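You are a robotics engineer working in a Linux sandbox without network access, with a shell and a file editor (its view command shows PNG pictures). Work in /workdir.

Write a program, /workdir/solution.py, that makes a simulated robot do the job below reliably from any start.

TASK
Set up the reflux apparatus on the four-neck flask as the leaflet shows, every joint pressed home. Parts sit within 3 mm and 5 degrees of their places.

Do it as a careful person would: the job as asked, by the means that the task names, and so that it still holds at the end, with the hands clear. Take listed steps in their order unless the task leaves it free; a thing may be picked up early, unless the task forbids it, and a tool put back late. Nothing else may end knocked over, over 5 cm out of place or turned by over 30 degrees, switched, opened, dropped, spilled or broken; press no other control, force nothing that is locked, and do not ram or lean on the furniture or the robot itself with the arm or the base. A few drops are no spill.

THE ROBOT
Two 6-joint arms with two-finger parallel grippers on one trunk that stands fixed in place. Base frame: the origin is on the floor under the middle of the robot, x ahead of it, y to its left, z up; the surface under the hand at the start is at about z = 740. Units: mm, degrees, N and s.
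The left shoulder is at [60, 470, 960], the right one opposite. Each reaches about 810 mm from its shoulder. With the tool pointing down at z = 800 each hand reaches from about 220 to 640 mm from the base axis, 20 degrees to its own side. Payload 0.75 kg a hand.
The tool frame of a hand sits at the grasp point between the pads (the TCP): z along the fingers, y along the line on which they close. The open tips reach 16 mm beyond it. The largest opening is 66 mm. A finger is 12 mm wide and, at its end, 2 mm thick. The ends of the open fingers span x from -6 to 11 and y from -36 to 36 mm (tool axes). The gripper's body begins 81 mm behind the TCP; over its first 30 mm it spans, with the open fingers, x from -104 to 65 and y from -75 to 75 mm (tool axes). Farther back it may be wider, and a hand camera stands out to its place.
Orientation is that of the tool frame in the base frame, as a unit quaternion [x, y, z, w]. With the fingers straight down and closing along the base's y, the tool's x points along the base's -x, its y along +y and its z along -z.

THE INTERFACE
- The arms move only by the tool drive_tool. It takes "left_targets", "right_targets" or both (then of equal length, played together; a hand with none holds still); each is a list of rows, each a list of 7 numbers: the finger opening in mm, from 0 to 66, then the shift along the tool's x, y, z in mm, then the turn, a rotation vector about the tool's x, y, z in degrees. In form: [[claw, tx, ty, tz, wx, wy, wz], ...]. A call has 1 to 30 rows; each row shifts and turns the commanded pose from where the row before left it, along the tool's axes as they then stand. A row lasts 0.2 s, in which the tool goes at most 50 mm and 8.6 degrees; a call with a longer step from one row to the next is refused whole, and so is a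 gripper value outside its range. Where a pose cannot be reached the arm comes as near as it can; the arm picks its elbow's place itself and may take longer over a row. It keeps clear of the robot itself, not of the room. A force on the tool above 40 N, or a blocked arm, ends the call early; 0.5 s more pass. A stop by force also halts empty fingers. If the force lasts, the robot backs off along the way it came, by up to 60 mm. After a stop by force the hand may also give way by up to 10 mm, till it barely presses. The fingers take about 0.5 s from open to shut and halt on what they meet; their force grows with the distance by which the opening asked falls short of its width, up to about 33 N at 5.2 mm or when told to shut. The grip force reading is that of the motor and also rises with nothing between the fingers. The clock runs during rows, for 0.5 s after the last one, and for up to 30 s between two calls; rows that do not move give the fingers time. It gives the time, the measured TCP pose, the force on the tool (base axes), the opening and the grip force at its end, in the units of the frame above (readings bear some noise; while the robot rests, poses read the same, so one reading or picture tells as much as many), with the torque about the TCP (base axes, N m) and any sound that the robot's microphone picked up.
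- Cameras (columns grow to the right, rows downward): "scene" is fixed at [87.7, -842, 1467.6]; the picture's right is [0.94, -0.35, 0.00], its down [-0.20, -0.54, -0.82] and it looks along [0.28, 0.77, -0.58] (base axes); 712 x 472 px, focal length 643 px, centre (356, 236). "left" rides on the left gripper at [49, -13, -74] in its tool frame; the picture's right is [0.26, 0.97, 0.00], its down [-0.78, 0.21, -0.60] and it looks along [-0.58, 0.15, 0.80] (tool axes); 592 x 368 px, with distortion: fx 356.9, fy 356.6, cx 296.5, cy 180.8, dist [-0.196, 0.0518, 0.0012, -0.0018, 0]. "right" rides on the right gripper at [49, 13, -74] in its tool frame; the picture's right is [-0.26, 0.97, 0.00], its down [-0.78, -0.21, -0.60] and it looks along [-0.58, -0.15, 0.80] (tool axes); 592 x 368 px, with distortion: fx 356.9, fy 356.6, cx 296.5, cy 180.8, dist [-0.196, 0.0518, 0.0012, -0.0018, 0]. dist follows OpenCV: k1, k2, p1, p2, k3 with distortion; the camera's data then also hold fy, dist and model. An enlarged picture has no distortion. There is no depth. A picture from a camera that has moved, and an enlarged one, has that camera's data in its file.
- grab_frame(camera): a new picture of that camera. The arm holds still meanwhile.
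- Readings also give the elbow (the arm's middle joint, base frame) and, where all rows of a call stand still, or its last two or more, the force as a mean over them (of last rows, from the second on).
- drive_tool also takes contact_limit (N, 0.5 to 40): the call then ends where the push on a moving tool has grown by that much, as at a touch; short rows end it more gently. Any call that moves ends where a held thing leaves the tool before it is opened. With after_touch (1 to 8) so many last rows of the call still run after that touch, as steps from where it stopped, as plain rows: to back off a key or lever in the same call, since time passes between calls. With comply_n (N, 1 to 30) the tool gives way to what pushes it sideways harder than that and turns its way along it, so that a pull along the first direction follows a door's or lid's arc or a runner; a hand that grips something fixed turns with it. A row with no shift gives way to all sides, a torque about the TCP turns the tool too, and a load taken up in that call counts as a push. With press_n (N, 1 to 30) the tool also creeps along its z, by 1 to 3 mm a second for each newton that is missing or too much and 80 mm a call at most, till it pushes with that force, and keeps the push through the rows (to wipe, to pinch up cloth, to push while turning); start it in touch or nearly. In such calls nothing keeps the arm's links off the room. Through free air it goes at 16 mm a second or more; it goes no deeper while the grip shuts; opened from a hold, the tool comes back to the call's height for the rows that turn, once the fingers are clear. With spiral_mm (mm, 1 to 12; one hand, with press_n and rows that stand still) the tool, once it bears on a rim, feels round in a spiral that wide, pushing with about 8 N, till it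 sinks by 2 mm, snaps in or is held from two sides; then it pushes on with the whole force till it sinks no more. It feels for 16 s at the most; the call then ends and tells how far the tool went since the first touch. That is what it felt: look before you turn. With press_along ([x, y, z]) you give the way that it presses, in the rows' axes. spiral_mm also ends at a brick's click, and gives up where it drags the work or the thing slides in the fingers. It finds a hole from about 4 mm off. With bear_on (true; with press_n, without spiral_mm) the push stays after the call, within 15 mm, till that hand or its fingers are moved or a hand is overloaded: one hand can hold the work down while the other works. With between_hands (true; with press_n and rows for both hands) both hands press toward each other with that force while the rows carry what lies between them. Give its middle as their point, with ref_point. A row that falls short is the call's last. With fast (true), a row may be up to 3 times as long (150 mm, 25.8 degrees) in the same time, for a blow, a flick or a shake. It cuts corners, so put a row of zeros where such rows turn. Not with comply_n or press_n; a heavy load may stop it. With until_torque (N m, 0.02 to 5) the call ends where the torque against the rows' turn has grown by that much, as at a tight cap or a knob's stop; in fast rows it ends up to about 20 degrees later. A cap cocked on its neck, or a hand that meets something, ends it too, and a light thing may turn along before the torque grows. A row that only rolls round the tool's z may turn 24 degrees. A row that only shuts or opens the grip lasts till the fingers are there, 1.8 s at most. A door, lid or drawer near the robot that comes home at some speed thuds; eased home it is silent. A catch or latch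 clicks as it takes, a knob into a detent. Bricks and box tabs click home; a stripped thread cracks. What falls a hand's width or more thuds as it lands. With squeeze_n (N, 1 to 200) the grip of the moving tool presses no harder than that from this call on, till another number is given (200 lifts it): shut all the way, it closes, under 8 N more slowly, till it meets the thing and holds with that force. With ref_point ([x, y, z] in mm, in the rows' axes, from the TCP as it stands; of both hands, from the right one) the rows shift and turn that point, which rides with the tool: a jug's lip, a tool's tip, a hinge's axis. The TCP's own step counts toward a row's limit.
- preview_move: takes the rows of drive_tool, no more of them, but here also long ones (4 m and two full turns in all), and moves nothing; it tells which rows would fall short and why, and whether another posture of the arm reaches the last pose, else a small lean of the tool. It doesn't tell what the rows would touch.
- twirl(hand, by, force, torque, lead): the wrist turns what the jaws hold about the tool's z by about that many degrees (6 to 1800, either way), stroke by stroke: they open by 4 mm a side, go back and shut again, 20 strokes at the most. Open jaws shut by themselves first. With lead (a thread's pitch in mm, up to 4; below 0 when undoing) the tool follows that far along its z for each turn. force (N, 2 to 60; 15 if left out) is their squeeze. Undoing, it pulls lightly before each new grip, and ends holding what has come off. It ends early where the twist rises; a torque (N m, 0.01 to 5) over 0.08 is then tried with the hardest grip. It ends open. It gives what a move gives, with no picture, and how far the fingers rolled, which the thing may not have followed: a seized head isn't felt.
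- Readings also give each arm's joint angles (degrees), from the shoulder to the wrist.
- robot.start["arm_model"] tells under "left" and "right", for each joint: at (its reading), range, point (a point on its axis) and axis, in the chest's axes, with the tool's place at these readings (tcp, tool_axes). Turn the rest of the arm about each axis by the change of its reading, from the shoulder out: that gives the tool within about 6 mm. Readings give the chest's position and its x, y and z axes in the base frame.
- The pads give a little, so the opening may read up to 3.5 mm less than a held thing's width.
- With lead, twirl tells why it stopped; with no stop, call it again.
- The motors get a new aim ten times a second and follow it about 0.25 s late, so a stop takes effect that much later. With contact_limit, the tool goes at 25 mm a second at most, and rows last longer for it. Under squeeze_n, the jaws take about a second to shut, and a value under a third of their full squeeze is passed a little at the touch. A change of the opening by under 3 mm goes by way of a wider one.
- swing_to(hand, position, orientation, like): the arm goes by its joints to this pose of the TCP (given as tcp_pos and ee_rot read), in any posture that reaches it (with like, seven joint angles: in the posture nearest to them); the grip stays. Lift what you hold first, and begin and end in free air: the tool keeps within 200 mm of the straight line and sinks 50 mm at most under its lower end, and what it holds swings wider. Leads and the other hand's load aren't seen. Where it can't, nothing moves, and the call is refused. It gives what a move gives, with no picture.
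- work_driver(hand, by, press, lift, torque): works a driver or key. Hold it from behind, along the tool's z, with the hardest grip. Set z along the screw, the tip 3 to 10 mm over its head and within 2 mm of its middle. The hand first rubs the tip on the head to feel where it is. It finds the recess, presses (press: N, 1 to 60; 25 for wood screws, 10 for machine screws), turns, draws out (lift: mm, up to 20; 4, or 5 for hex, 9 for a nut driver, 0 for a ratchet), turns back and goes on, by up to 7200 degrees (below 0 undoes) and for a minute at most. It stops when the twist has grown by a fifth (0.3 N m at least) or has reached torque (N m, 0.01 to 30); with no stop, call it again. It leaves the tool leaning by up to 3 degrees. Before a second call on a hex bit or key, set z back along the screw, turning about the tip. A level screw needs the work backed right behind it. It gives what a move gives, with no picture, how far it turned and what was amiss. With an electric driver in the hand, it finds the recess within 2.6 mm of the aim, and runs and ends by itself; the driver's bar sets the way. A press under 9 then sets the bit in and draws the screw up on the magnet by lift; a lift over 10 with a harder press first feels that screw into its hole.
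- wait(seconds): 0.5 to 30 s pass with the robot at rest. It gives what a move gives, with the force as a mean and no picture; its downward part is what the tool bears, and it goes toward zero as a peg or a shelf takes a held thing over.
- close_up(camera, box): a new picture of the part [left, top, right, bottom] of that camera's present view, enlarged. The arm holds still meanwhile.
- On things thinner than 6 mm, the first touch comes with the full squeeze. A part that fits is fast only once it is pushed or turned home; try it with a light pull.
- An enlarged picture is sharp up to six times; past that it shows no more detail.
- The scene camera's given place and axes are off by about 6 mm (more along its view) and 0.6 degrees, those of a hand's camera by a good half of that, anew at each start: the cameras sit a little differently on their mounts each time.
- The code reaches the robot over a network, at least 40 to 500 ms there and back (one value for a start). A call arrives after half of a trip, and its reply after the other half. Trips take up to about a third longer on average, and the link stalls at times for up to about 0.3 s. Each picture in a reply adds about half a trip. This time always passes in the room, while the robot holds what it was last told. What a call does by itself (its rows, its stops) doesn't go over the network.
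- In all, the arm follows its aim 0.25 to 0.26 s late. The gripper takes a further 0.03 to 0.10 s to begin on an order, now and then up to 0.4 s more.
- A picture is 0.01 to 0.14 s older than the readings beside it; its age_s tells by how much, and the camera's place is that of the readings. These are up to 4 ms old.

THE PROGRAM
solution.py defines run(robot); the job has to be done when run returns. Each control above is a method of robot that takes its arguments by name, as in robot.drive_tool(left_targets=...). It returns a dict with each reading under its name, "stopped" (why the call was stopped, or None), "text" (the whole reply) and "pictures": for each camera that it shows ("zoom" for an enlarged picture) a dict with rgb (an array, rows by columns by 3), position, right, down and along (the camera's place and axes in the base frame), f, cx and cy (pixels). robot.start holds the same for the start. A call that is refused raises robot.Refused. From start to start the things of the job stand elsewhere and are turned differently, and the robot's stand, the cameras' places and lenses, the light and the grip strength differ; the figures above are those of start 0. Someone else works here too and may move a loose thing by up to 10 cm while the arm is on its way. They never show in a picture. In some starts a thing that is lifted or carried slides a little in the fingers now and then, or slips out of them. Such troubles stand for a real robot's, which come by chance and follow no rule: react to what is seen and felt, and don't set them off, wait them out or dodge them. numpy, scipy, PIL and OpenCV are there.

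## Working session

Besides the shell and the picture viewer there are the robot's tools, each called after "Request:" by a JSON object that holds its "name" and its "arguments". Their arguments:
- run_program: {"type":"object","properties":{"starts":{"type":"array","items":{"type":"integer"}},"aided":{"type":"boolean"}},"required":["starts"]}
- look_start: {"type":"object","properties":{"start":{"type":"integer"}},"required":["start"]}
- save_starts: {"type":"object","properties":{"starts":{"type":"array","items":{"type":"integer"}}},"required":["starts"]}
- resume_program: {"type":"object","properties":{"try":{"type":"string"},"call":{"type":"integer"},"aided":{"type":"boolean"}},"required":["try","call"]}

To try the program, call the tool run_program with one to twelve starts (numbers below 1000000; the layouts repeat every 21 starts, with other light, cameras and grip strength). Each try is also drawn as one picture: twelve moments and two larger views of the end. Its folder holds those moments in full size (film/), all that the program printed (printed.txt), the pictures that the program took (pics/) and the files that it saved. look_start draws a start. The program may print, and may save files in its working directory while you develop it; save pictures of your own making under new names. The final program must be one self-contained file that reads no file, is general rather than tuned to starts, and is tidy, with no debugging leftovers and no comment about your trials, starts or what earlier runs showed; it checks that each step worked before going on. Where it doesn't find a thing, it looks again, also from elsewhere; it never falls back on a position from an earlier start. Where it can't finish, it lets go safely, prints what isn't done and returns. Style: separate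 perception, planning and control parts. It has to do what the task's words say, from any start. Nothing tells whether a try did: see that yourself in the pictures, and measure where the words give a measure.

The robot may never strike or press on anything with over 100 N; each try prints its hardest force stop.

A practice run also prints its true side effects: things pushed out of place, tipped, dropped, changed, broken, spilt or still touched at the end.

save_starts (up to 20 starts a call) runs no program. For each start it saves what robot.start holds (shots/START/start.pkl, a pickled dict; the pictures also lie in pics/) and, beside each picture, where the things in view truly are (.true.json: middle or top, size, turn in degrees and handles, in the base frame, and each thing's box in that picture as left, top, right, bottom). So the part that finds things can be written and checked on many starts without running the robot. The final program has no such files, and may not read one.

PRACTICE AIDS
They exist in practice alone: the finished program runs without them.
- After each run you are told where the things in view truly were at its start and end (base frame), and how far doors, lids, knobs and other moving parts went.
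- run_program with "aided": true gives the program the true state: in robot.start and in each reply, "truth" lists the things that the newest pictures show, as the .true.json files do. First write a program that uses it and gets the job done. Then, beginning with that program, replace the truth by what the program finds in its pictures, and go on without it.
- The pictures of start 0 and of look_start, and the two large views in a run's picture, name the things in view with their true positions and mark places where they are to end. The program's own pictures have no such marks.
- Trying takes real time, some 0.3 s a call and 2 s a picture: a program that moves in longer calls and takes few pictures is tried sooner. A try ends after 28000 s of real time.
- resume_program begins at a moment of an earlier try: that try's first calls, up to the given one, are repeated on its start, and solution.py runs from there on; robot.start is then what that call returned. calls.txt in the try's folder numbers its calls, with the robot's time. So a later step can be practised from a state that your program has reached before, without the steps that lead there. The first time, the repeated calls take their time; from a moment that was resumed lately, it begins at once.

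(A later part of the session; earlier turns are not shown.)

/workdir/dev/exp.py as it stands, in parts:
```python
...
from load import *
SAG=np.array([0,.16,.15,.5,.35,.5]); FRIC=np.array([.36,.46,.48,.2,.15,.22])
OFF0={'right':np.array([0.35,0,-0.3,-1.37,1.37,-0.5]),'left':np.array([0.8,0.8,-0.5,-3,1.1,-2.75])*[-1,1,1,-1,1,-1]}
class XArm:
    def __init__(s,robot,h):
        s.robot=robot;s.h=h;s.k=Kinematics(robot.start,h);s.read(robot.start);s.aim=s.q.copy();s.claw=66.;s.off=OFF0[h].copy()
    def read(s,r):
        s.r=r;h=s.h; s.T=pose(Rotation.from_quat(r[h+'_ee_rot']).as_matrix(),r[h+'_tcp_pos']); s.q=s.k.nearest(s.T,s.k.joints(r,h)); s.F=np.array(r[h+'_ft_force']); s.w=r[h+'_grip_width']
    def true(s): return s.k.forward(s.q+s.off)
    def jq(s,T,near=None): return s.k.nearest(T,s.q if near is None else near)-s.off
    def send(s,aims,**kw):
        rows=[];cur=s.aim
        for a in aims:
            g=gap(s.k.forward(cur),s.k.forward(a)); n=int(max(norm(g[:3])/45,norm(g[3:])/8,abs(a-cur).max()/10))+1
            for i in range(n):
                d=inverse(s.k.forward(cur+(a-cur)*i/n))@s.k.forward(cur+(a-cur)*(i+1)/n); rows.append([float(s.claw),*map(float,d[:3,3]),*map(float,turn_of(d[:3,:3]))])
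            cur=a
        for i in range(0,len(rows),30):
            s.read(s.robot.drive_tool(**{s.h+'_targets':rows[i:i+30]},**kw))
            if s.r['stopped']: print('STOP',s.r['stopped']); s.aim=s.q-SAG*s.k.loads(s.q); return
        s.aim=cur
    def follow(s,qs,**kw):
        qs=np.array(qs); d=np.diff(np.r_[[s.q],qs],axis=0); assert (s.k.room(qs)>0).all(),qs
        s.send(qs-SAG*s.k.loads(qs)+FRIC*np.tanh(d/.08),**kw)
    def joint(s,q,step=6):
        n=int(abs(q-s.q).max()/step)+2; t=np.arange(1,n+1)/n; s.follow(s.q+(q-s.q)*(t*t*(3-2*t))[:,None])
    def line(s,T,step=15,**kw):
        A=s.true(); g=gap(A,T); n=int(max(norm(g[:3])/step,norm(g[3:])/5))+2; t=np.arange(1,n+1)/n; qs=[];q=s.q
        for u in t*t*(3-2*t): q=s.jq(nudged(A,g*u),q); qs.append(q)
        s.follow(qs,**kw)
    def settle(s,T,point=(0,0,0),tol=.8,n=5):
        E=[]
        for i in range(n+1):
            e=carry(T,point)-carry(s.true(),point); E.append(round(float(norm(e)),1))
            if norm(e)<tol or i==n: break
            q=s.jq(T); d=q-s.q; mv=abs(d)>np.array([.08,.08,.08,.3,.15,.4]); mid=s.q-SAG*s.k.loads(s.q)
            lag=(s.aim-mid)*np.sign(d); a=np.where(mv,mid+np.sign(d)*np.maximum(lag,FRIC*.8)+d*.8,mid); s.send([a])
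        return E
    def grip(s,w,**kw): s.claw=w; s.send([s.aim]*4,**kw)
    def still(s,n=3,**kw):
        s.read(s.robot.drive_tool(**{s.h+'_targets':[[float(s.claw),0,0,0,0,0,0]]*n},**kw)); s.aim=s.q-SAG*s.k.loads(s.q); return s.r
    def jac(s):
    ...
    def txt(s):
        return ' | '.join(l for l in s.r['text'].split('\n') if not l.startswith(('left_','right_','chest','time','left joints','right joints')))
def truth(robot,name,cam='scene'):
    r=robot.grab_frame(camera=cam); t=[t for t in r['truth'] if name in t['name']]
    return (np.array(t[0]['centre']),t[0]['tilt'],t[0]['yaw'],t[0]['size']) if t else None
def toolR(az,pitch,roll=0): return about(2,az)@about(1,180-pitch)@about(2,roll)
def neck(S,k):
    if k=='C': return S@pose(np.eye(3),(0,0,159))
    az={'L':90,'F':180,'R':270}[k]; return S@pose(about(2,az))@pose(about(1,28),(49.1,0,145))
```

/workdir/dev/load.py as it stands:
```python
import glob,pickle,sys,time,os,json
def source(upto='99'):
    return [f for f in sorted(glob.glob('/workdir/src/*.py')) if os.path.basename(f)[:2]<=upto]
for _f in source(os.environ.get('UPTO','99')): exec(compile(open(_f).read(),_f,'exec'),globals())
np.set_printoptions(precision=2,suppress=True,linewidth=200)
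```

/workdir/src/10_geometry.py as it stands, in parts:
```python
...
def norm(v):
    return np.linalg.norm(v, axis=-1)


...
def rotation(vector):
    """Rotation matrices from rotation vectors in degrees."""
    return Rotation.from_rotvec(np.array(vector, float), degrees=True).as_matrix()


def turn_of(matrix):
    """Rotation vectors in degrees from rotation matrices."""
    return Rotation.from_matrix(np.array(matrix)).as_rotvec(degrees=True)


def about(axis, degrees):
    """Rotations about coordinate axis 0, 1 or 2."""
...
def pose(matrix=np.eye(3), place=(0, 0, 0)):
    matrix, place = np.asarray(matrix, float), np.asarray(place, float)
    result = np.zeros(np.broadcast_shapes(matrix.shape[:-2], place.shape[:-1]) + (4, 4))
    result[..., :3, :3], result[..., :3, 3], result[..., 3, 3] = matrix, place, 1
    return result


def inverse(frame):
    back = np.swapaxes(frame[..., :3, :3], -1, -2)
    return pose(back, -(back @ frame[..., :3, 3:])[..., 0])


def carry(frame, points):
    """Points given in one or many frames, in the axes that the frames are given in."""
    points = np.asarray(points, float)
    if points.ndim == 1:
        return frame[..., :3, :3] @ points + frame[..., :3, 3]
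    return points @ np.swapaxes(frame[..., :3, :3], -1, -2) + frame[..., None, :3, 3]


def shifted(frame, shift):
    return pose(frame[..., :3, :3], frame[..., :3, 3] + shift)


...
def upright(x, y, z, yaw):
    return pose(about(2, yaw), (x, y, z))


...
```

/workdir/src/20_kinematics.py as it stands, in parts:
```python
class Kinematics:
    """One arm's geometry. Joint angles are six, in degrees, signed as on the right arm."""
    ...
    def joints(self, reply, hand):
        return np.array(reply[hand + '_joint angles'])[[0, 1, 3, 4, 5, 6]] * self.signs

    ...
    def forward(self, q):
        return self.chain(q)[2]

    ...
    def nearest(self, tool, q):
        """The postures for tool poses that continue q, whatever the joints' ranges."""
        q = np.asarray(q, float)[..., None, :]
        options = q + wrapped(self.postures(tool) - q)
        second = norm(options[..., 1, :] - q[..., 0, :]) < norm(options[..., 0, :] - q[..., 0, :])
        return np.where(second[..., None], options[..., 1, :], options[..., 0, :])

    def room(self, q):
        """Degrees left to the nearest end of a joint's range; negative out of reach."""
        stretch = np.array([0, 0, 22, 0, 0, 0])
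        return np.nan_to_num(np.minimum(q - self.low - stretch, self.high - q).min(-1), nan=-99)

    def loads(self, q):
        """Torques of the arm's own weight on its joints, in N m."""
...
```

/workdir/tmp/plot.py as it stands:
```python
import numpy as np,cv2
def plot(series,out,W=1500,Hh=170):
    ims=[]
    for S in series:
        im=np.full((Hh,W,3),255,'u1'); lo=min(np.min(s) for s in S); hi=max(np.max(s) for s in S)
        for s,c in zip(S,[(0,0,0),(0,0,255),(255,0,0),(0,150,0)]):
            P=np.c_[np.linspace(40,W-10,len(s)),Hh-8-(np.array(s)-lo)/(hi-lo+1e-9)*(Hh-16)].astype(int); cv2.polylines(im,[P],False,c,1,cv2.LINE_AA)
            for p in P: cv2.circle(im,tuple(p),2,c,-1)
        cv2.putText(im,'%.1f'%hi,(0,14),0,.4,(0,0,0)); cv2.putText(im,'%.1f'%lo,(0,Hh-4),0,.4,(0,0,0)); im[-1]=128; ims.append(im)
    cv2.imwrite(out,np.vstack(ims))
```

View /workdir/tmp/m.png

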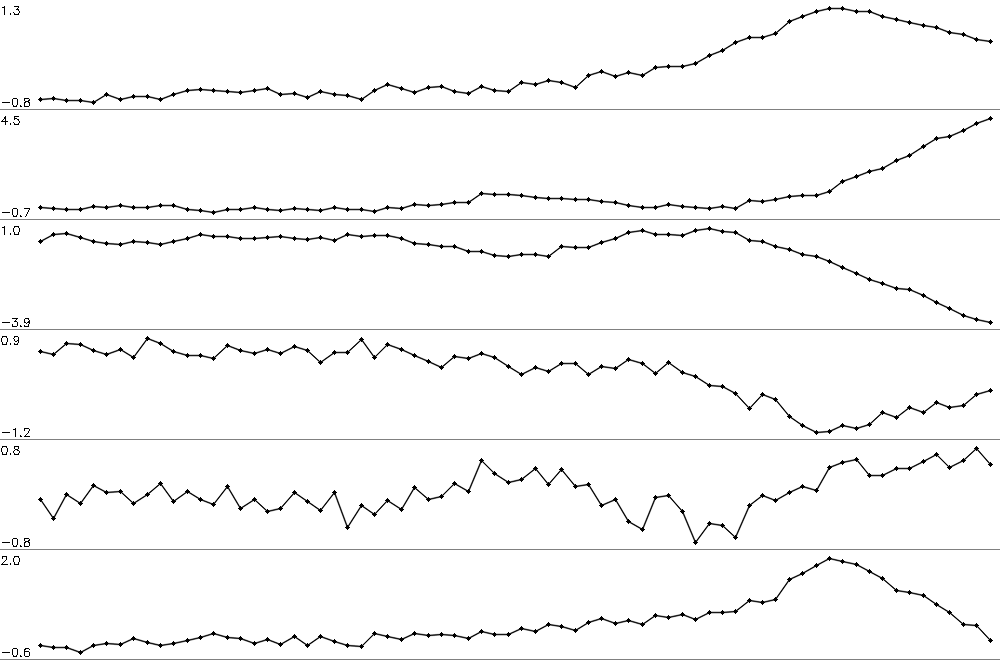

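```bash
cd /workdir; sed -n '6,8p;70p' runs/012_start3/calls.txt | cut -c1-400; python3 - <<'E'
import sys; sys.path.insert(0,'/workdir/dev')
from load import *
L=pickle.load(open('/workdir/runs/012_start3/data.pkl','rb')); m=np.array([l[1] for l in L])
k=Kinematics(pickle.load(open('/workdir/shots/3/start.pkl','rb')),'right'); q0=np.array([30,15,70,10,70,60.])
for dt,dr in ((0,0),(.1,.1),(.1,.01),(.01,.01),(.01,.1),(.1,0),(0,.1),(.05,.05)):
    T=k.forward(q0-1);u=-1;out=[];q=q0
    rd=lambda v,d: np.round(v/d)*d if d else v
    for n in (1,2,4,8,16,30):
        for i in range(12):
            for j in range(n):
                d=inverse(k.forward(q0+u))@k.forward(q0+u+.1/n); u+=.1/n
                T=T@pose(rotation(rd(turn_of(d[:3,:3]),dr)),rd(d[:3,3],dt))
            q=k.nearest(T,q); out.append(q-q0)
    print(dt,dr,np.std(m-np.array(out),axis=0))
E
```

```text
6 10.8 s drive_tool
7 11.9 s drive_tool
8 12.9 s drive_tool
70 176.1 s drive_tool
0 0 [0.68 1.24 1.14 0.59 0.34 0.65]
0.1 0.1 [0.29 2.13 3.54 0.87 4.91 1.13]
0.1 0.01 [0.15 0.14 0.24 0.15 0.2  0.13]
0.01 0.01 [0.55 1.04 0.83 0.19 0.36 0.49]
0.01 0.1 [0.31 3.06 4.34 0.8  4.73 1.52]
0.1 0 [0.26 0.26 0.36 0.53 0.53 0.28]
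0 0.1 [0.29 3.04 4.28 0.8  4.69 1.5 ]
0.05 0.05 [0.63 2.06 2.66 0.57 2.64 1.7 ]
```

```bash
cd /workdir; python3 - <<'E'
import sys; sys.path.insert(0,'/workdir/dev'); sys.path.insert(0,'tmp')
from load import *
from plot import plot
L=pickle.load(open('/workdir/runs/012_start3/data.pkl','rb')); m=np.array([l[1] for l in L])
k=Kinematics(pickle.load(open('/workdir/shots/3/start.pkl','rb')),'right'); q0=np.array([30,15,70,10,70,60.])
for dt,dr in ((.1,.01),):
    T=k.forward(q0-1);u=-1;out=[];q=q0
    rd=lambda v,d: np.round(v/d)*d if d else v
    for n in (1,2,4,8,16,30):
        for i in range(12):
            for j in range(n):
                d=inverse(k.forward(q0+u))@k.forward(q0+u+.1/n); u+=.1/n
                T=T@pose(rotation(rd(turn_of(d[:3,:3]),dr)),rd(d[:3,3],dt))
            q=k.nearest(T,q); out.append(q-q0)
    e=m-np.array(out); plot([[e[:,j]] for j in range(6)],'tmp/m.png',1000,110)
    print((np.diff(e,axis=0,prepend=e[:1]).reshape(6,12,6).std(1)/1.41).round(2))
    P=np.array([gap(k.forward(o+q0),k.forward(x+q0)) for o,x in zip(out,m)]); print((np.diff(P,axis=0,prepend=P[:1]).reshape(6,12,6).std(1)/1.41).round(2)); print(np.corrcoef(np.diff(e,axis=0).T).round(1))
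E
```

```text
[[0.05 0.07 0.11 0.13 0.16 0.07]
 [0.05 0.07 0.09 0.11 0.19 0.11]
 [0.08 0.11 0.07 0.15 0.19 0.09]
 [0.09 0.05 0.14 0.12 0.19 0.1 ]
 [0.05 0.1  0.11 0.13 0.18 0.1 ]
 [0.03 0.09 0.06 0.1  0.12 0.08]]
[[0.52 0.4  0.64 0.09 0.17 0.06]
 [0.55 0.37 0.66 0.09 0.22 0.08]
 [0.82 0.49 1.26 0.12 0.31 0.08]
 [0.7  0.66 0.79 0.15 0.2  0.05]
 [0.59 0.33 0.68 0.16 0.18 0.06]
 [0.43 0.36 0.76 0.11 0.18 0.08]]
[[ 1.   0.1  0.1 -0.3 -0.   0.6]
 [ 0.1  1.  -0.4  0.1  0.6  0.2]
 [ 0.1 -0.4  1.   0.2 -0.3 -0.1]
 [-0.3  0.1  0.2  1.   0.3 -0.4]
 [-0.   0.6 -0.3  0.3  1.   0.2]
 [ 0.6  0.2 -0.1 -0.4  0.2  1. ]]
```

View /workdir/tmp/m.png

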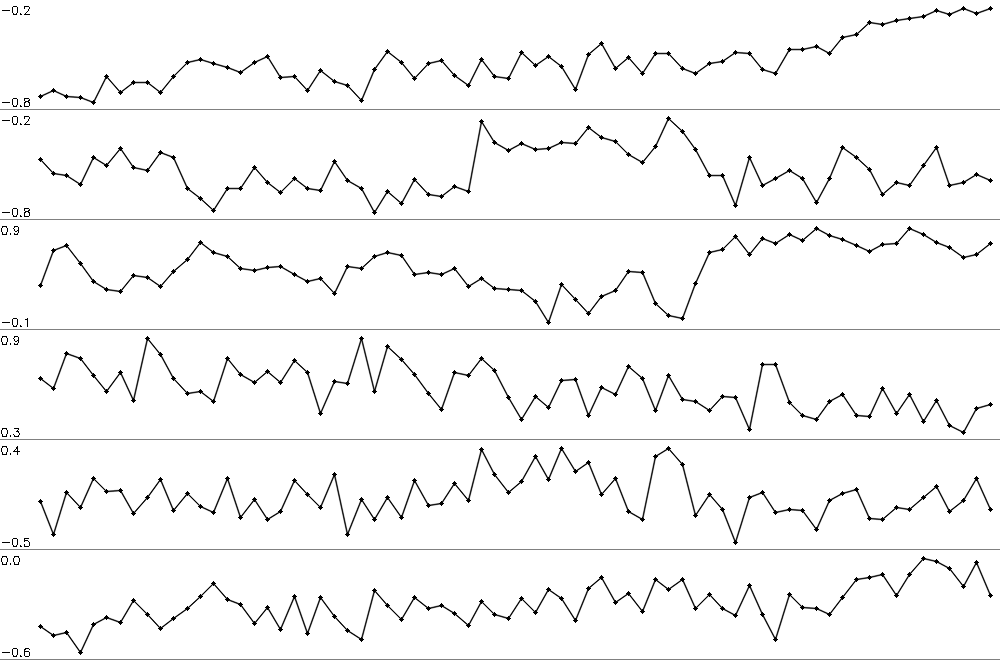

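```bash
cd /workdir; python3 - <<'E'
s=open('dev/exp.py').read()
a=s.index('    def send(');b=s.index('    def joint(')
s=s[:a]+'''    def send(s,aims,**kw):
        rows=[];cur=s.aim;T=s.k.forward(cur)
        for a in aims:
            g=gap(s.k.forward(cur),s.k.forward(a)); n=int(max(norm(g[:3])/45,norm(g[3:])/8,abs(a-cur).max()/10))+1
            for i in range(n):
                d=inverse(T)@s.k.forward(cur+(a-cur)*(i+1)/n); t=d[:3,3].round(1); w=turn_of(d[:3,:3]).round(2); T=T@pose(rotation(w),t); rows.append([float(s.claw),*map(float,t),*map(float,w)])
            cur=a
        for i in range(0,len(rows),30):
            s.read(s.robot.drive_tool(**{s.h+'_targets':rows[i:i+30]},**kw))
            if s.r['stopped']: print('STOP',s.r['stopped']); s.aim=s.q.copy(); return
        s.aim=cur
    def follow(s,qs,sync=True,**kw):
        qs=np.array(qs); assert (s.k.room(qs)>0).all(),qs
        if sync: s.aim=s.q-SAG*s.k.loads(s.q)+FRIC*s.play
        aims=[]
        for q,d in zip(qs,np.diff(np.r_[[s.q],qs],axis=0)):
            s.play=np.clip(s.play+d/EPS,-1,1); aims.append(q-SAG*s.k.loads(q)+FRIC*s.play)
        s.send(aims,**kw)
'''+s[b:]
a=s.index('            q=s.jq(T); d=q-s.q');b=s.index('        return E')
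s=s[:a]+"            s.follow([s.q+(s.jq(T)-s.q)*u for u in (.6,1)])\n"+s[b:]
s=s.replace("s.claw=66.;","s.claw=66.;s.play=np.zeros(6);").replace("FRIC=np.array([.36,.46,.48,.2,.15,.22])","FRIC=np.array([.36,.46,.48,.15,.1,.15])*.85; EPS=np.array([.15,.2,.2,.5,.5,.5])")
s=s.replace("s.aim=s.q-SAG*s.k.loads(s.q); return s.r","return s.r")
open('dev/exp.py','w').write(s)
E
cat > solution.py <<'E'
import sys
sys.path.insert(0,'/workdir/dev')
from exp import *
def run(robot):
    a=XArm(robot,'right'); l=XArm(robot,'left')
    l.joint(l.q+[50,-30,20,0,0,0])
    S=upright(400,-150,740,0)
    P=np.array([283,-95,740+45.]); G=pose(toolR(0,10,0),P)
    pre=shifted(G,-G[:3,2]*60); a.line(pre,30); print(a.settle(pre,tol=0))
    a.claw=50; a.line(G); print(a.settle(G,tol=0))
    a.grip(0); t=truth(robot,'septum','right'); print('w',a.w,t,a.true()[:3,3])
    up=shifted(G,[0,0,200]); a.line(up)
    H=inverse(G)@upright(283,-95,740,0)   # part in tool
    N=neck(S,'F')@pose(about(2,180)); 
    corr=np.zeros(3)
    at=lambda z,x=0,y=0: N@pose(np.eye(3),corr+(x,y,z))@inverse(H)
    def where():
        t=truth(robot,'septum','right'); return carry(inverse(N),t[0])-[0,0,21],t[1]
    def rep(tag): print(tag,*where(),'tool',carry(inverse(N),carry(a.true(),H[:3,3])),'F',a.F@N[:3,:3],a.w,a.txt())
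    a.line(at(30)); a.line(at(8)); print(a.settle(at(8),H[:3,3]))
    corr=carry(inverse(N),carry(a.true(),H[:3,3]))-where()[0]; print('corr',corr)
    al=[float(x) for x in -H[:3,2]]
    a.line(at(4,0,3.5)); print(a.settle(at(4,0,3.5),H[:3,3])); rep('above')
    a.still(10,press_n=6,press_along=al,spiral_mm=5); rep('spiral6')
    a.still(3); rep('still')
    a.line(at(8)); rep('pulled'); print(a.settle(at(4),H[:3,3])); rep('above')
    for f in (5,10,15,20,25,30):
        a.still(12,press_n=f,press_along=al); rep('press%d'%f)
    a.still(3); rep('still')
    a.still(8,press_n=6,press_along=[-x for x in al]); rep('pull')
    a.grip(50); rep('open')
E
```

```text
(no output)
```

Request:
{"name": "run_program", "arguments": {"starts": [0], "aided": true}}

```text
start 0: the program ran to its end; ended at 81 s after 58 calls; force stops 2, the hardest at 52 N; side effects: none; picture: runs/013_start0/film.png
truly, at the start (base frame, mm): red septum middle [283.0, -95.0, 761.0], turned -60.0 degrees; thermometer adapter middle [430.0, -278.0, 769.0], turned -40.0 degrees; dropping funnel middle [452.0, 132.0, 830.0], turned -7.0 degrees; bulb condenser middle [316.0, 131.0, 834.0], turned 168.0 degrees; yellow thermometer middle [359.0, 70.0, 861.0], turned -89.0 degrees; green stopper middle [324.0, -160.0, 762.0], turned -53.0 degrees; drying tube middle [501.0, -217.0, 795.0], turned -82.0 degrees; glassware holder middle [359.0, 70.0, 782.0], turned -89.0 degrees; glassware holder middle [380.0, -350.0, 759.0], turned -90.0 degrees; scrap tray middle [315.0, 295.0, 754.0], turned -90.0 degrees; leaflet middle [637.0, -281.0, 873.0], turned -91.0 degrees; clogged cartridge middle [470.0, 280.0, 770.0], turned -90.0 degrees
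truly, at the end (base frame, mm): red septum middle [351.0, -25.0, 751.0], turned -46.0 degrees; thermometer adapter middle [430.0, -278.0, 769.0], turned -40.0 degrees; dropping funnel middle [452.0, 132.0, 830.0], turned -7.0 degrees; bulb condenser middle [316.0, 131.0, 834.0], turned 168.0 degrees; yellow thermometer middle [359.0, 70.0, 861.0], turned -89.0 degrees; green stopper middle [324.0, -160.0, 762.0], turned -53.0 degrees; drying tube middle [501.0, -217.0, 795.0], turned -82.0 degrees; glassware holder middle [380.0, -350.0, 759.0], turned -90.0 degrees; leaflet middle [637.0, -281.0, 873.0], turned -91.0 degrees; glassware holder middle [359.0, 70.0, 782.0], turned -89.0 degrees; filter hood middle [450.0, 390.0, 784.0], turned -90.0 degrees; clamp knob middle [300.0, 430.0, 754.0], turned -90.0 degrees; filter base middle [410.0, 530.0, 817.0], turned -90.0 degrees; clogged cartridge middle [470.0, 280.0, 770.0], turned -90.0 degrees
[1.3, 1.2, 1.6, 2.3, 1.0, 1.7]
[3.1, 1.5, 1.1, 1.1, 0.9, 1.2]
w 0.2 (array([351., -25., 751.]), 80, -46.0, [26.0, 26.0, 42.0]) [282.19 -93.67 784.5 ]
[1.8, 1.1, 1.9, 1.3, 0.9, 1.6]
corr [  61.28 -125.22  147.01]
[1.3, 1.4, 1.9, 1.6, 1.6, 2.3]
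above [ -62.82  125.   -139.36] 80 tool [  59.58 -122.07  149.5 ] F [-0.63 -1.9  -0.34] 0.2 
spiral6 [ -62.82  125.   -139.36] 80 tool [  58.35 -115.31   70.85] F [-0.36  1.    1.89] 0.2 
still [ -62.82  125.   -139.36] 80 tool [  58.25 -115.4    70.67] F [ 0.26 -0.3   1.34] 0.2 
pulled [ -62.82  125.   -139.36] 80 tool [  62.19 -129.46  153.  ] F [-0.93 -0.   -3.02] 0.2 
[4.8, 1.1, 0.7]
above [ -62.82  125.   -139.36] 80 tool [  60.99 -124.95  150.4 ] F [-1.76 -2.2  -0.76] 0.2 
press5 [ -62.82  125.   -139.36] 80 tool [  64.11 -117.82  125.86] F [1.37 0.6  1.31] 0.2 
press10 [ -62.82  125.   -139.36] 80 tool [  64.87 -115.35   75.66] F [1.17 0.5  1.98] 0.2 
press15 [ -62.82  125.   -139.36] 80 tool [  65.4  -111.55    3.67] F [1.76 1.2  2.24] 0.2 
press20 [ -62.82  125.   -139.36] 80 tool [  62.16 -110.49  -71.06] F [-0.97 -1.3   2.22] 0.2 
press25 [ -62.82  125.   -139.36] 80 tool [  65.15 -105.06 -128.31] F [-1.88 -2.2   5.19] 0.2 stops so far: 1, the hardest at 47 N | stopped in row 12 (right hand): the force on the tool passed its limit at 47 N (the readings are from after the stop); the commanded pose is now the measured one
press30 [ -62.82  125.   -139.36] 80 tool [  69.12 -102.25 -128.32] F [-1.58 -1.3   4.69] 0.2 stops so far: 2, the hardest at 52 N | stopped in row 5 (right hand): the force on the tool passed its limit at 52 N (the readings are from after the stop); the commanded pose is now the measured one
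still [ -62.82  125.   -139.36] 80 tool [  68.83 -102.16 -128.27] F [ 1.56  1.5  -0.04] 0.2 stops so far: 2, the hardest at 52 N
pull [ -62.82  125.   -139.36] 80 tool [  67.97 -105.83 -111.03] F [ 2.05  1.5  -4.03] 0.2 stops so far: 2, the hardest at 52 N
open [ -62.82  125.   -139.36] 80 tool [  68.28 -107.81 -110.85] F [ 1.73  0.8  -2.5 ] 49.6 stops so far: 2, the hardest at 52 N
```

```bash
cd /workdir; head -c 1500 runs/013_start0/printed.txt
```

```text
[1.3, 1.2, 1.6, 2.3, 1.0, 1.7]
[3.1, 1.5, 1.1, 1.1, 0.9, 1.2]
w 0.2 (array([351., -25., 751.]), 80, -46.0, [26.0, 26.0, 42.0]) [282.19 -93.67 784.5 ]
[1.8, 1.1, 1.9, 1.3, 0.9, 1.6]
corr [  61.28 -125.22  147.01]
[1.3, 1.4, 1.9, 1.6, 1.6, 2.3]
above [ -62.82  125.   -139.36] 80 tool [  59.58 -122.07  149.5 ] F [-0.63 -1.9  -0.34] 0.2 
spiral6 [ -62.82  125.   -139.36] 80 tool [  58.35 -115.31   70.85] F [-0.36  1.    1.89] 0.2 
still [ -62.82  125.   -139.36] 80 tool [  58.25 -115.4    70.67] F [ 0.26 -0.3   1.34] 0.2 
pulled [ -62.82  125.   -139.36] 80 tool [  62.19 -129.46  153.  ] F [-0.93 -0.   -3.02] 0.2 
[4.8, 1.1, 0.7]
above [ -62.82  125.   -139.36] 80 tool [  60.99 -124.95  150.4 ] F [-1.76 -2.2  -0.76] 0.2 
press5 [ -62.82  125.   -139.36] 80 tool [  64.11 -117.82  125.86] F [1.37 0.6  1.31] 0.2 
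press10 [ -62.82  125.   -139.36] 80 tool [  64.87 -115.35   75.66] F [1.17 0.5  1.98] 0.2 
press15 [ -62.82  125.   -139.36] 80 tool [  65.4  -111.55    3.67] F [1.76 1.2  2.24] 0.2 
press20 [ -62.82  125.   -139.36] 80 tool [  62.16 -110.49  -71.06] F [-0.97 -1.3   2.22] 0.2 
press25 [ -62.82  125.   -139.36] 80 tool [  65.15 -105.06 -128.31] F [-1.88 -2.2   5.19] 0.2 stops so far: 1, the hardest at 47 N | stopped in row 12 (right hand): the force on the tool passed its limit at 47 N (the readings are from after the stop); the commanded pose is now the measured one
press30 [ -62.82  125.   -139.36] 80 tool [  69.12 -102.25 -128.32] F [-1.58 -1.3   4.69] 0.2 stops so far: 
```

View /workdir/runs/013_start0/film.png

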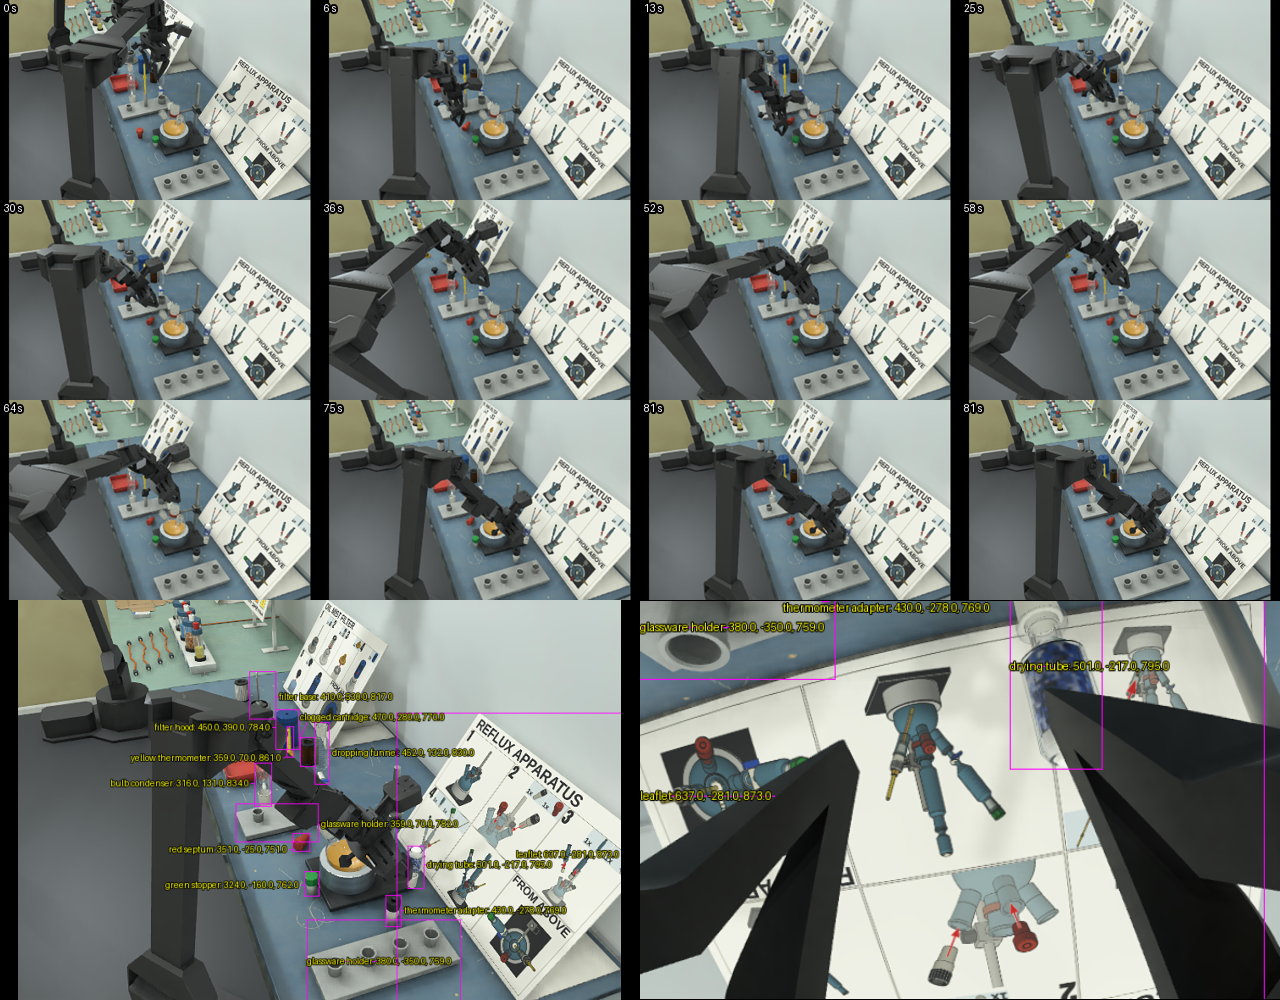

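```bash
cd /workdir; ls runs/013_start0/film; head -20 runs/013_start0/calls.txt | tr '\n' ';'; python3 - <<'E'
import cv2,glob,numpy as np
F=sorted(glob.glob('/workdir/runs/013_start0/film/*'))[:3]
cv2.imwrite('/workdir/tmp/m.png',np.hstack([cv2.resize(cv2.imread(f)[150:400,180:450],None,fx=2,fy=2) for f in F]))
E
```

```text
00_0s.png
01_6s.png
02_13s.png
03_25s.png
04_30s.png
05_36s.png
06_52s.png
07_58s.png
08_64s.png
09_75s.png
10_81s.png
11_81s.png
1 3.6 s drive_tool;2 6.0 s drive_tool;3 7.0 s drive_tool;4 8.0 s drive_tool;5 8.9 s drive_tool;6 9.9 s drive_tool;7 10.9 s drive_tool;8 12.7 s drive_tool;9 13.7 s drive_tool;10 14.6 s drive_tool;11 15.6 s drive_tool;12 16.6 s drive_tool;13 17.6 s drive_tool;14 19.3 s drive_tool;15 19.4 s grab_frame;16 23.0 s drive_tool;17 25.0 s drive_tool;18 26.2 s drive_tool;19 27.2 s drive_tool;20 28.2 s drive_tool;
```

View /workdir/tmp/m.png

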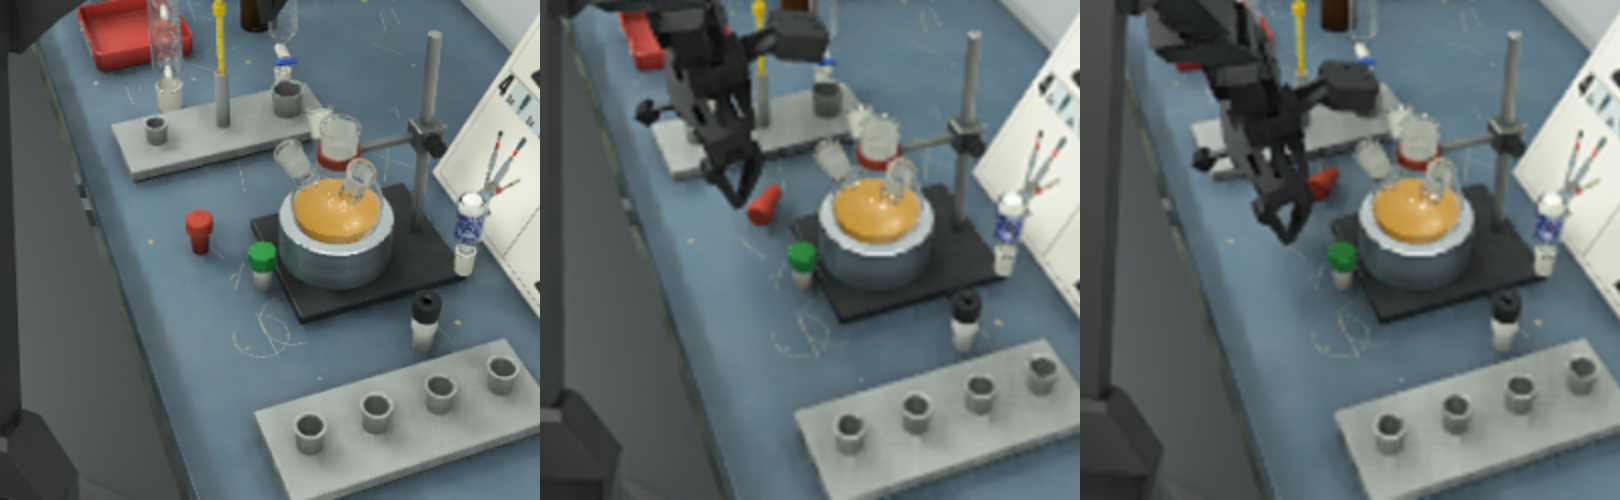

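```bash
cd /workdir; python3 - <<'E'
s=open('solution.py').read()
s=s.replace("a.line(pre,30); print(a.settle(pre,tol=0))","a.line(shifted(pre,[0,0,80]),20); print(truth(robot,'septum')); a.line(pre); t=truth(robot,'septum'); print(t); assert t[1]<3")
s=s.replace("print(a.settle(G,tol=0))","print(a.settle(G,tol=1.2))").replace("    up=shifted","    assert a.w>10\n    up=shifted")
open('solution.py','w').write(s)
E
```

```text
(no output)
```

Request:
{"name": "run_program", "arguments": {"starts": [0], "aided": true}}

```text
start 0: the program ran to its end; ended at 76 s after 52 calls; force stops 0; side effects: none; picture: runs/014_start0/film.png
truly, at the start (base frame, mm): red septum middle [283.0, -95.0, 761.0], turned -60.0 degrees; thermometer adapter middle [430.0, -278.0, 769.0], turned -40.0 degrees; dropping funnel middle [452.0, 132.0, 830.0], turned -7.0 degrees; bulb condenser middle [316.0, 131.0, 834.0], turned 168.0 degrees; yellow thermometer middle [359.0, 70.0, 861.0], turned -89.0 degrees; green stopper middle [324.0, -160.0, 762.0], turned -53.0 degrees; drying tube middle [501.0, -217.0, 795.0], turned -82.0 degrees; glassware holder middle [359.0, 70.0, 782.0], turned -89.0 degrees; glassware holder middle [380.0, -350.0, 759.0], turned -90.0 degrees; scrap tray middle [315.0, 295.0, 754.0], turned -90.0 degrees; leaflet middle [637.0, -281.0, 873.0], turned -91.0 degrees; clogged cartridge middle [470.0, 280.0, 770.0], turned -90.0 degrees
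truly, at the end (base frame, mm): red septum middle [240.0, -118.0, 751.0], turned 26.0 degrees; thermometer adapter middle [430.0, -278.0, 769.0], turned -40.0 degrees; dropping funnel middle [452.0, 132.0, 830.0], turned -7.0 degrees; bulb condenser middle [316.0, 131.0, 834.0], turned 168.0 degrees; yellow thermometer middle [359.0, 70.0, 861.0], turned -89.0 degrees; green stopper middle [314.0, -180.0, 751.0], turned -20.0 degrees; drying tube middle [501.0, -217.0, 795.0], turned -82.0 degrees; glassware holder middle [380.0, -350.0, 759.0], turned -90.0 degrees; glassware holder middle [359.0, 70.0, 782.0], turned -89.0 degrees; leaflet middle [637.0, -281.0, 873.0], turned -91.0 degrees; filter hood middle [450.0, 390.0, 784.0], turned -90.0 degrees; clamp knob middle [300.0, 430.0, 754.0], turned -90.0 degrees; filter base middle [410.0, 530.0, 817.0], turned -90.0 degrees; clogged cartridge middle [470.0, 280.0, 770.0], turned -90.0 degrees
(array([283., -95., 761.]), 0, -60.0, [26.0, 26.0, 42.0])
(array([283., -95., 761.]), 0, -60.0, [26.0, 26.0, 42.0])
[2.9, 2.0, 1.1]
w 24.0 (array([283., -95., 761.]), 1, -59.0, [26.0, 26.0, 42.0]) [283.61 -94.47 784.83]
[3.0, 0.8]
corr [1.76 0.12 1.47]
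[1.6, 1.9, 2.4, 3.0, 1.5, 2.1]
above [1.64 5.   5.31] 28 tool [3.24 4.64 6.62] F [-1.63 -1.3  -0.72] 23.9 
spiral6 [ 1.94  6.   -0.52] 29 tool [4.16 7.57 0.43] F [ 5.15 -0.5  10.74] 23.9 the right tool went since the first touch: [-3.0, -0.5, -1.8]
still [ 0.59  6.   -0.93] 29 tool [2.98 7.11 0.3 ] F [ 3.64 -1.   11.32] 23.9 
pulled [-11.47  -6.    -0.18] 26 tool [-10.31  -5.97   0.91] F [-0.98 -3.    0.07] 23.9 
[14.3, 2.4, 1.1, 2.3, 3.4, 2.1]
above [ 0.23 -2.    2.66] 27 tool [ 1.73 -1.71  4.53] F [-1.24  0.3  -2.97] 23.9 
press5 [ 3.71  2.   -1.45] 28 tool [5.3  2.89 0.31] F [-2.39 -3.6   4.44] 23.9 
press10 [ 4.18  3.   -0.57] 28 tool [5.77 3.38 0.3 ] F [-1.99 -6.1  11.59] 23.9 
press15 [ 4.18  4.   -0.57] 28 tool [6.52 5.02 0.12] F [-2.98 -8.3  18.46] 23.9 
press20 [ 5.06  6.   -1.04] 28 tool [7.18 6.24 0.13] F [-2.83 -7.7  20.87] 23.9 
press25 [ 6.42  7.   -0.63] 27 tool [ 8.99  8.78 -0.14] F [ -3.15 -10.    27.73] 23.9 
press30 [ 7.3 10.  -1.1] 25 tool [10.95 11.74 -0.81] F [ -2.29 -13.4   31.69] 24.0 
still [ 7.3 11.  -1.1] 25 tool [11.25 12.43 -0.87] F [ -3.3  -11.5   30.86] 24.0 
pull [ 3.93 -1.    7.49] 25 tool [6.02 0.03 8.45] F [ 0.48  2.6  -2.29] 24.0 
open [-160.83   32.    -87.25] 80 tool [ 5.48 -0.42  9.16] F [ 1.57  2.2  -1.52] 49.9 heard: thud
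```

```bash
cd /workdir; cat > solution.py <<'E'
import sys
sys.path.insert(0,'/workdir/dev')
from exp import *
def run(robot):
    a=XArm(robot,'right'); l=XArm(robot,'left')
    l.joint(l.q+[50,-30,20,0,0,0])
    G=pose(toolR(0,38,0),[330,-150,960]); a.line(G,20); q0=a.q.copy()
    robot.swing_to(hand='right',position=list(map(float,a.T[:3,3])),orientation=list(map(float,Rotation.from_matrix(a.T[:3,:3]).as_quat())))
    T=a.T.copy(); L=[]; rng=np.random.default_rng(0); x=np.zeros(6)
    p=robot.start['pictures']['scene']; Y=np.array([p['right'],p['down'],p['along']])@(G[:3,3]-p['position']); u=Y[:2]/Y[2]*p['f']+[p['cx'],p['cy']]
    a.claw=0
    for i in range(150):
        if i>1: x=.85*x+rng.normal(size=6)*[.5,.6,.6,.5,.5,.5]*(rng.random(6)<.6)
        rows=[]
        d=inverse(T)@a.k.forward(q0+x); n=2
        for j in range(n):
            d=inverse(T)@a.k.forward(q0+x); t=(d[:3,3]/(n-j)).round(1); w=(turn_of(d[:3,:3])/(n-j)).round(2); T=T@pose(rotation(w),t); rows.append([0.,*map(float,t),*map(float,w)])
        a.read(robot.drive_tool(right_targets=rows)); e=dict(cmd=a.k.nearest(T,q0),q=a.q,T=a.T,t=a.r['time'],F=np.r_[a.F,a.r['right_moment']],jr=a.k.joints(a.r,'right'))
        if 3<i<45:
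            r=robot.close_up(camera='scene',box=[u[0]-60,u[1]-50,u[0]+60,u[1]+30]); e['pic']=r['pictures']['zoom']; e['keys']=list(r)
        if i%5==0:
            a.read(robot.drive_tool(right_targets=[[0,0,0,0,0,0,0]])); e['q2']=a.q
        L.append(e)
    pickle.dump((L,robot.start),open('data.pkl','wb'))
E
```

```text
(no output)
```

Request:
{"name": "run_program", "arguments": {"starts": [0], "aided": true}}

```text
start 0: the program ran to its end; ended at 181 s after 224 calls; force stops 0; side effects: none; picture: runs/015_start0/film.png
truly, at the start (base frame, mm): red septum middle [283.0, -95.0, 761.0], turned -60.0 degrees; thermometer adapter middle [430.0, -278.0, 769.0], turned -40.0 degrees; dropping funnel middle [452.0, 132.0, 830.0], turned -7.0 degrees; bulb condenser middle [316.0, 131.0, 834.0], turned 168.0 degrees; yellow thermometer middle [359.0, 70.0, 861.0], turned -89.0 degrees; green stopper middle [324.0, -160.0, 762.0], turned -53.0 degrees; drying tube middle [501.0, -217.0, 795.0], turned -82.0 degrees; glassware holder middle [359.0, 70.0, 782.0], turned -89.0 degrees; glassware holder middle [380.0, -350.0, 759.0], turned -90.0 degrees; scrap tray middle [315.0, 295.0, 754.0], turned -90.0 degrees; leaflet middle [637.0, -281.0, 873.0], turned -91.0 degrees; clogged cartridge middle [470.0, 280.0, 770.0], turned -90.0 degrees
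truly, at the end (base frame, mm): red septum middle [283.0, -95.0, 761.0], turned -60.0 degrees; thermometer adapter middle [430.0, -278.0, 769.0], turned -40.0 degrees; dropping funnel middle [452.0, 132.0, 830.0], turned -7.0 degrees; bulb condenser middle [316.0, 131.0, 834.0], turned 168.0 degrees; yellow thermometer middle [359.0, 70.0, 861.0], turned -89.0 degrees; green stopper middle [324.0, -160.0, 762.0], turned -53.0 degrees; drying tube middle [501.0, -217.0, 795.0], turned -82.0 degrees; glassware holder middle [380.0, -350.0, 759.0], turned -90.0 degrees; glassware holder middle [359.0, 70.0, 782.0], turned -89.0 degrees; leaflet middle [637.0, -281.0, 873.0], turned -91.0 degrees; filter hood middle [450.0, 390.0, 784.0], turned -90.0 degrees; clamp knob middle [300.0, 430.0, 754.0], turned -90.0 degrees; filter base middle [410.0, 530.0, 817.0], turned -90.0 degrees; clogged cartridge middle [470.0, 280.0, 770.0], turned -90.0 degrees
```

```bash
cd /workdir; cat > tmp/s3.py <<'E'
import sys; sys.path.insert(0,'/workdir/dev'); sys.path.insert(0,'tmp')
from load import *
from plot import plot
L,start=pickle.load(open('runs/015_start0/data.pkl','rb'))
c=np.array([l['cmd'] for l in L]); m=np.array([l['q'] for l in L]); print(L[5]['keys'],c[0])
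print('creep',np.array([l['q2']-l['q'] for l in L if 'q2' in l]).std(0), 'jr',np.array([l['jr']-l['q'] for l in L]).std(0))
plot([[c[:80,j]-c[:,j].mean(),m[:80,j]-m[:,j].mean()] for j in range(6)],'tmp/p.png',1100,130)
im=cv2.imread('tmp/p.png'); z=L[5]['pic']['rgb'][...,::-1]; z=np.pad(z,((0,im.shape[0]-z.shape[0]),(0,0),(0,0))); cv2.imwrite('tmp/m.png',np.hstack([im,z]))
E
python3 tmp/s3.py
```

```text
['stopped', 'text', '5.90 times; it has an f, cx and cy of its own', 'truth', 'pictures'] [ 64.99   4.87 112.7  -42.37  52.44  89.49]
creep [0.02 0.04 0.06 0.08 0.12 0.09] jr [0.04 0.04 0.06 0.07 0.07 0.08]
```

View /workdir/tmp/m.png

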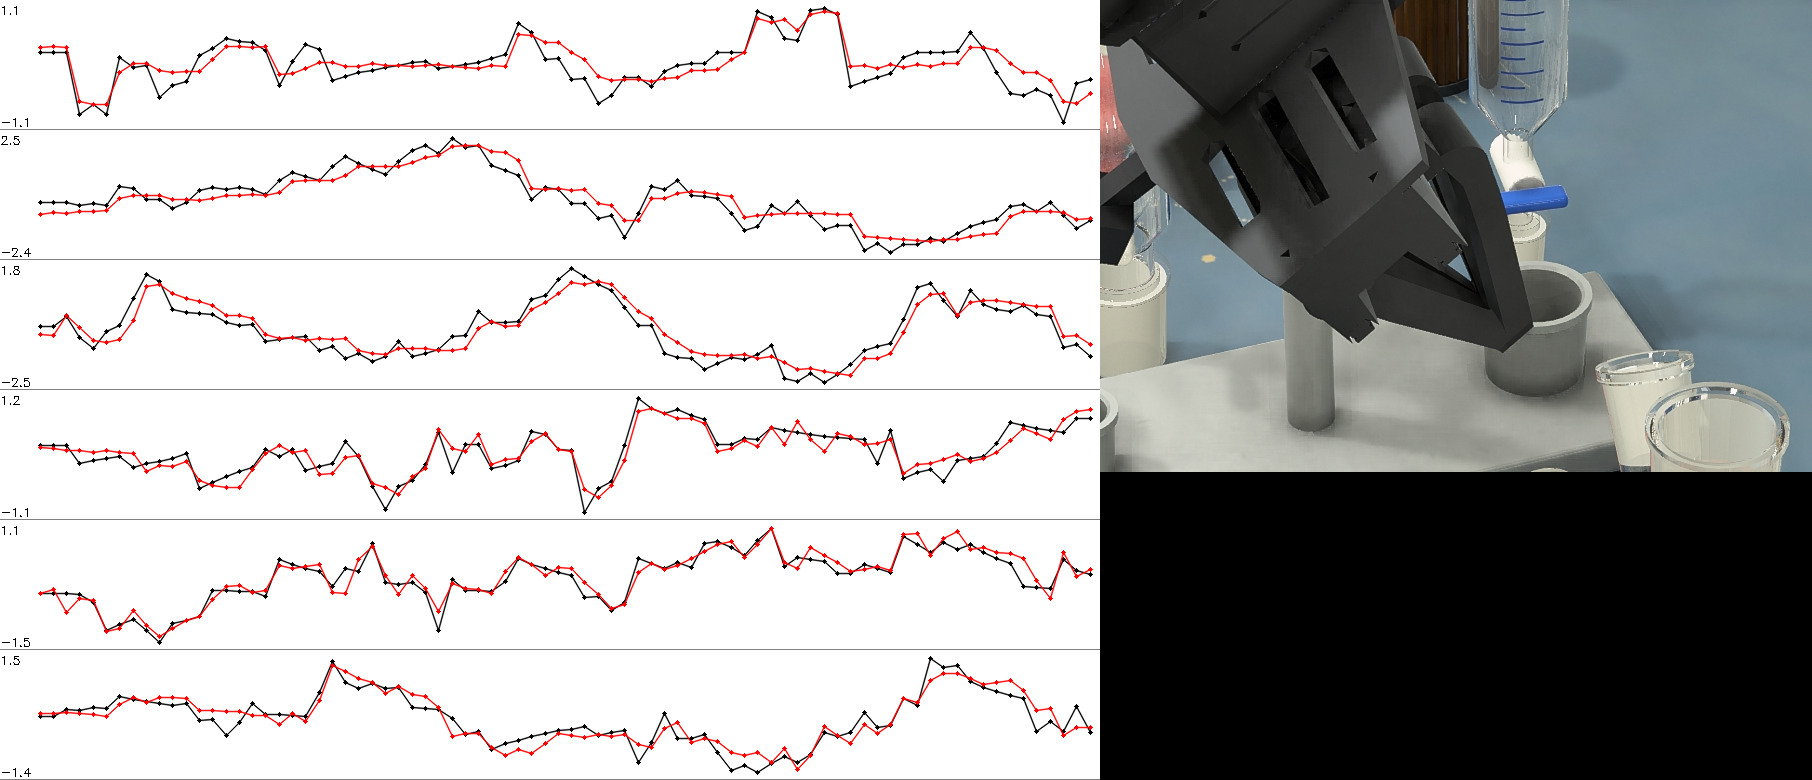

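```bash
cd /workdir; cat >> tmp/s3.py <<'E'
ims=[]
from scipy.optimize import least_squares
model=np.zeros_like(m); model[0]=m[0]
for j in range(6):
    x=c[1:,j]-m[:-1,j]; y=m[1:,j]-m[:-1,j]; im=np.full((300,300,3),255,'u1'); cv2.line(im,(150,0),(150,300),(200,)*3); cv2.line(im,(0,150),(300,150),(200,)*3)
    for a,b in zip(x,y): cv2.circle(im,(int(150+a*70),int(150-b*70)),2,(0,0,255),-1)
    f=lambda p,x: (x-p[0])-p[1]*np.tanh((x-p[0])/p[1]*p[2])
    r=least_squares(lambda p:f(p,x)-y,[0,.4,1]); print(j,r.x,r.fun.std().round(3),np.corrcoef(r.fun[1:],r.fun[:-1])[0,1].round(2)); ims.append(im)
    def sim(p):
        o=[m[0,j]]
        for cc in c[1:,j]: o.append(o[-1]+f(p,cc-o[-1]))
        return np.array(o)
    r=least_squares(lambda p:sim(p)-m[:,j],r.x); model[:,j]=sim(r.x); print('   open loop',r.x,r.fun.std().round(3))
cv2.imwrite('tmp/m.png',np.hstack(ims))
k=Kinematics(start,'right'); P=[(i,l) for i,l in enumerate(L) if 'pic' in l]
g=lambda l:cv2.GaussianBlur(np.minimum(l['pic']['rgb'].astype('f4').mean(2),70),(0,0),1)
t=g(P[1][1])[290:360,370:440]; U=[]
for i,l in P:
    R=cv2.matchTemplate(g(l),t,cv2.TM_SQDIFF); y,x=np.unravel_index(R.argmin(),R.shape); pk=lambda a,b,c:.5*(a-c)/(a-2*b+c)
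    U.append([x+pk(*R[y,x-1:x+2]),y+pk(*R[y-1:y+2,x])])
p=P[0][1]['pic']; A=np.array([p['right'],p['down'],p['along']]); d=A[2]@(L[0]['T'][:3,3]-p['position']); U=np.array(U)*d/p['f']; U-=U.mean(0)
for nm,Q in (('read',m),('model',model),('mix',(m+model)/2),('cmd',c)):
    X=np.array([A[:2]@carry(k.forward(Q[i]),(0,0,10)) for i,l in P]); X-=X.mean(0); print(nm,(X-U).std(0),U.std(0),np.median(abs(X-U-np.median(X-U,0)),0))
E
python3 tmp/s3.py
```

```text
['stopped', 'text', '5.90 times; it has an f, cx and cy of its own', 'truth', 'pictures'] [ 64.99   4.87 112.7  -42.37  52.44  89.49]
creep [0.02 0.04 0.06 0.08 0.12 0.09] jr [0.04 0.04 0.06 0.07 0.07 0.08]
0 [-0.01  0.34  1.04] 0.068 -0.0
   open loop [0.   0.32 1.06] 0.089
1 [-0.83 -0.64  1.07] 0.07 -0.13
   open loop [-0.83 -0.61  1.05] 0.086
2 [-0.54  0.5   0.93] 0.117 -0.14
   open loop [-0.55  0.48  0.93] 0.128
3 [-0.22  0.44  0.34] 0.146 -0.21
   open loop [-0.22  0.32  0.41] 0.143
4 [  0.02 104.69   0.21] 0.167 -0.09
   open loop [  0.02 268.28   0.22] 0.167
5 [-0.04  0.32  0.53] 0.175 -0.11
   open loop [-0.03  0.35  0.5 ] 0.184
read [0.13 0.25] [1.89 5.49] [0.1  0.13]
model [0.53 0.84] [1.89 5.49] [0.39 0.59]
mix [0.27 0.42] [1.89 5.49] [0.21 0.31]
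cmd [1.57 3.45] [1.89 5.49] [1.38 2.85]
```

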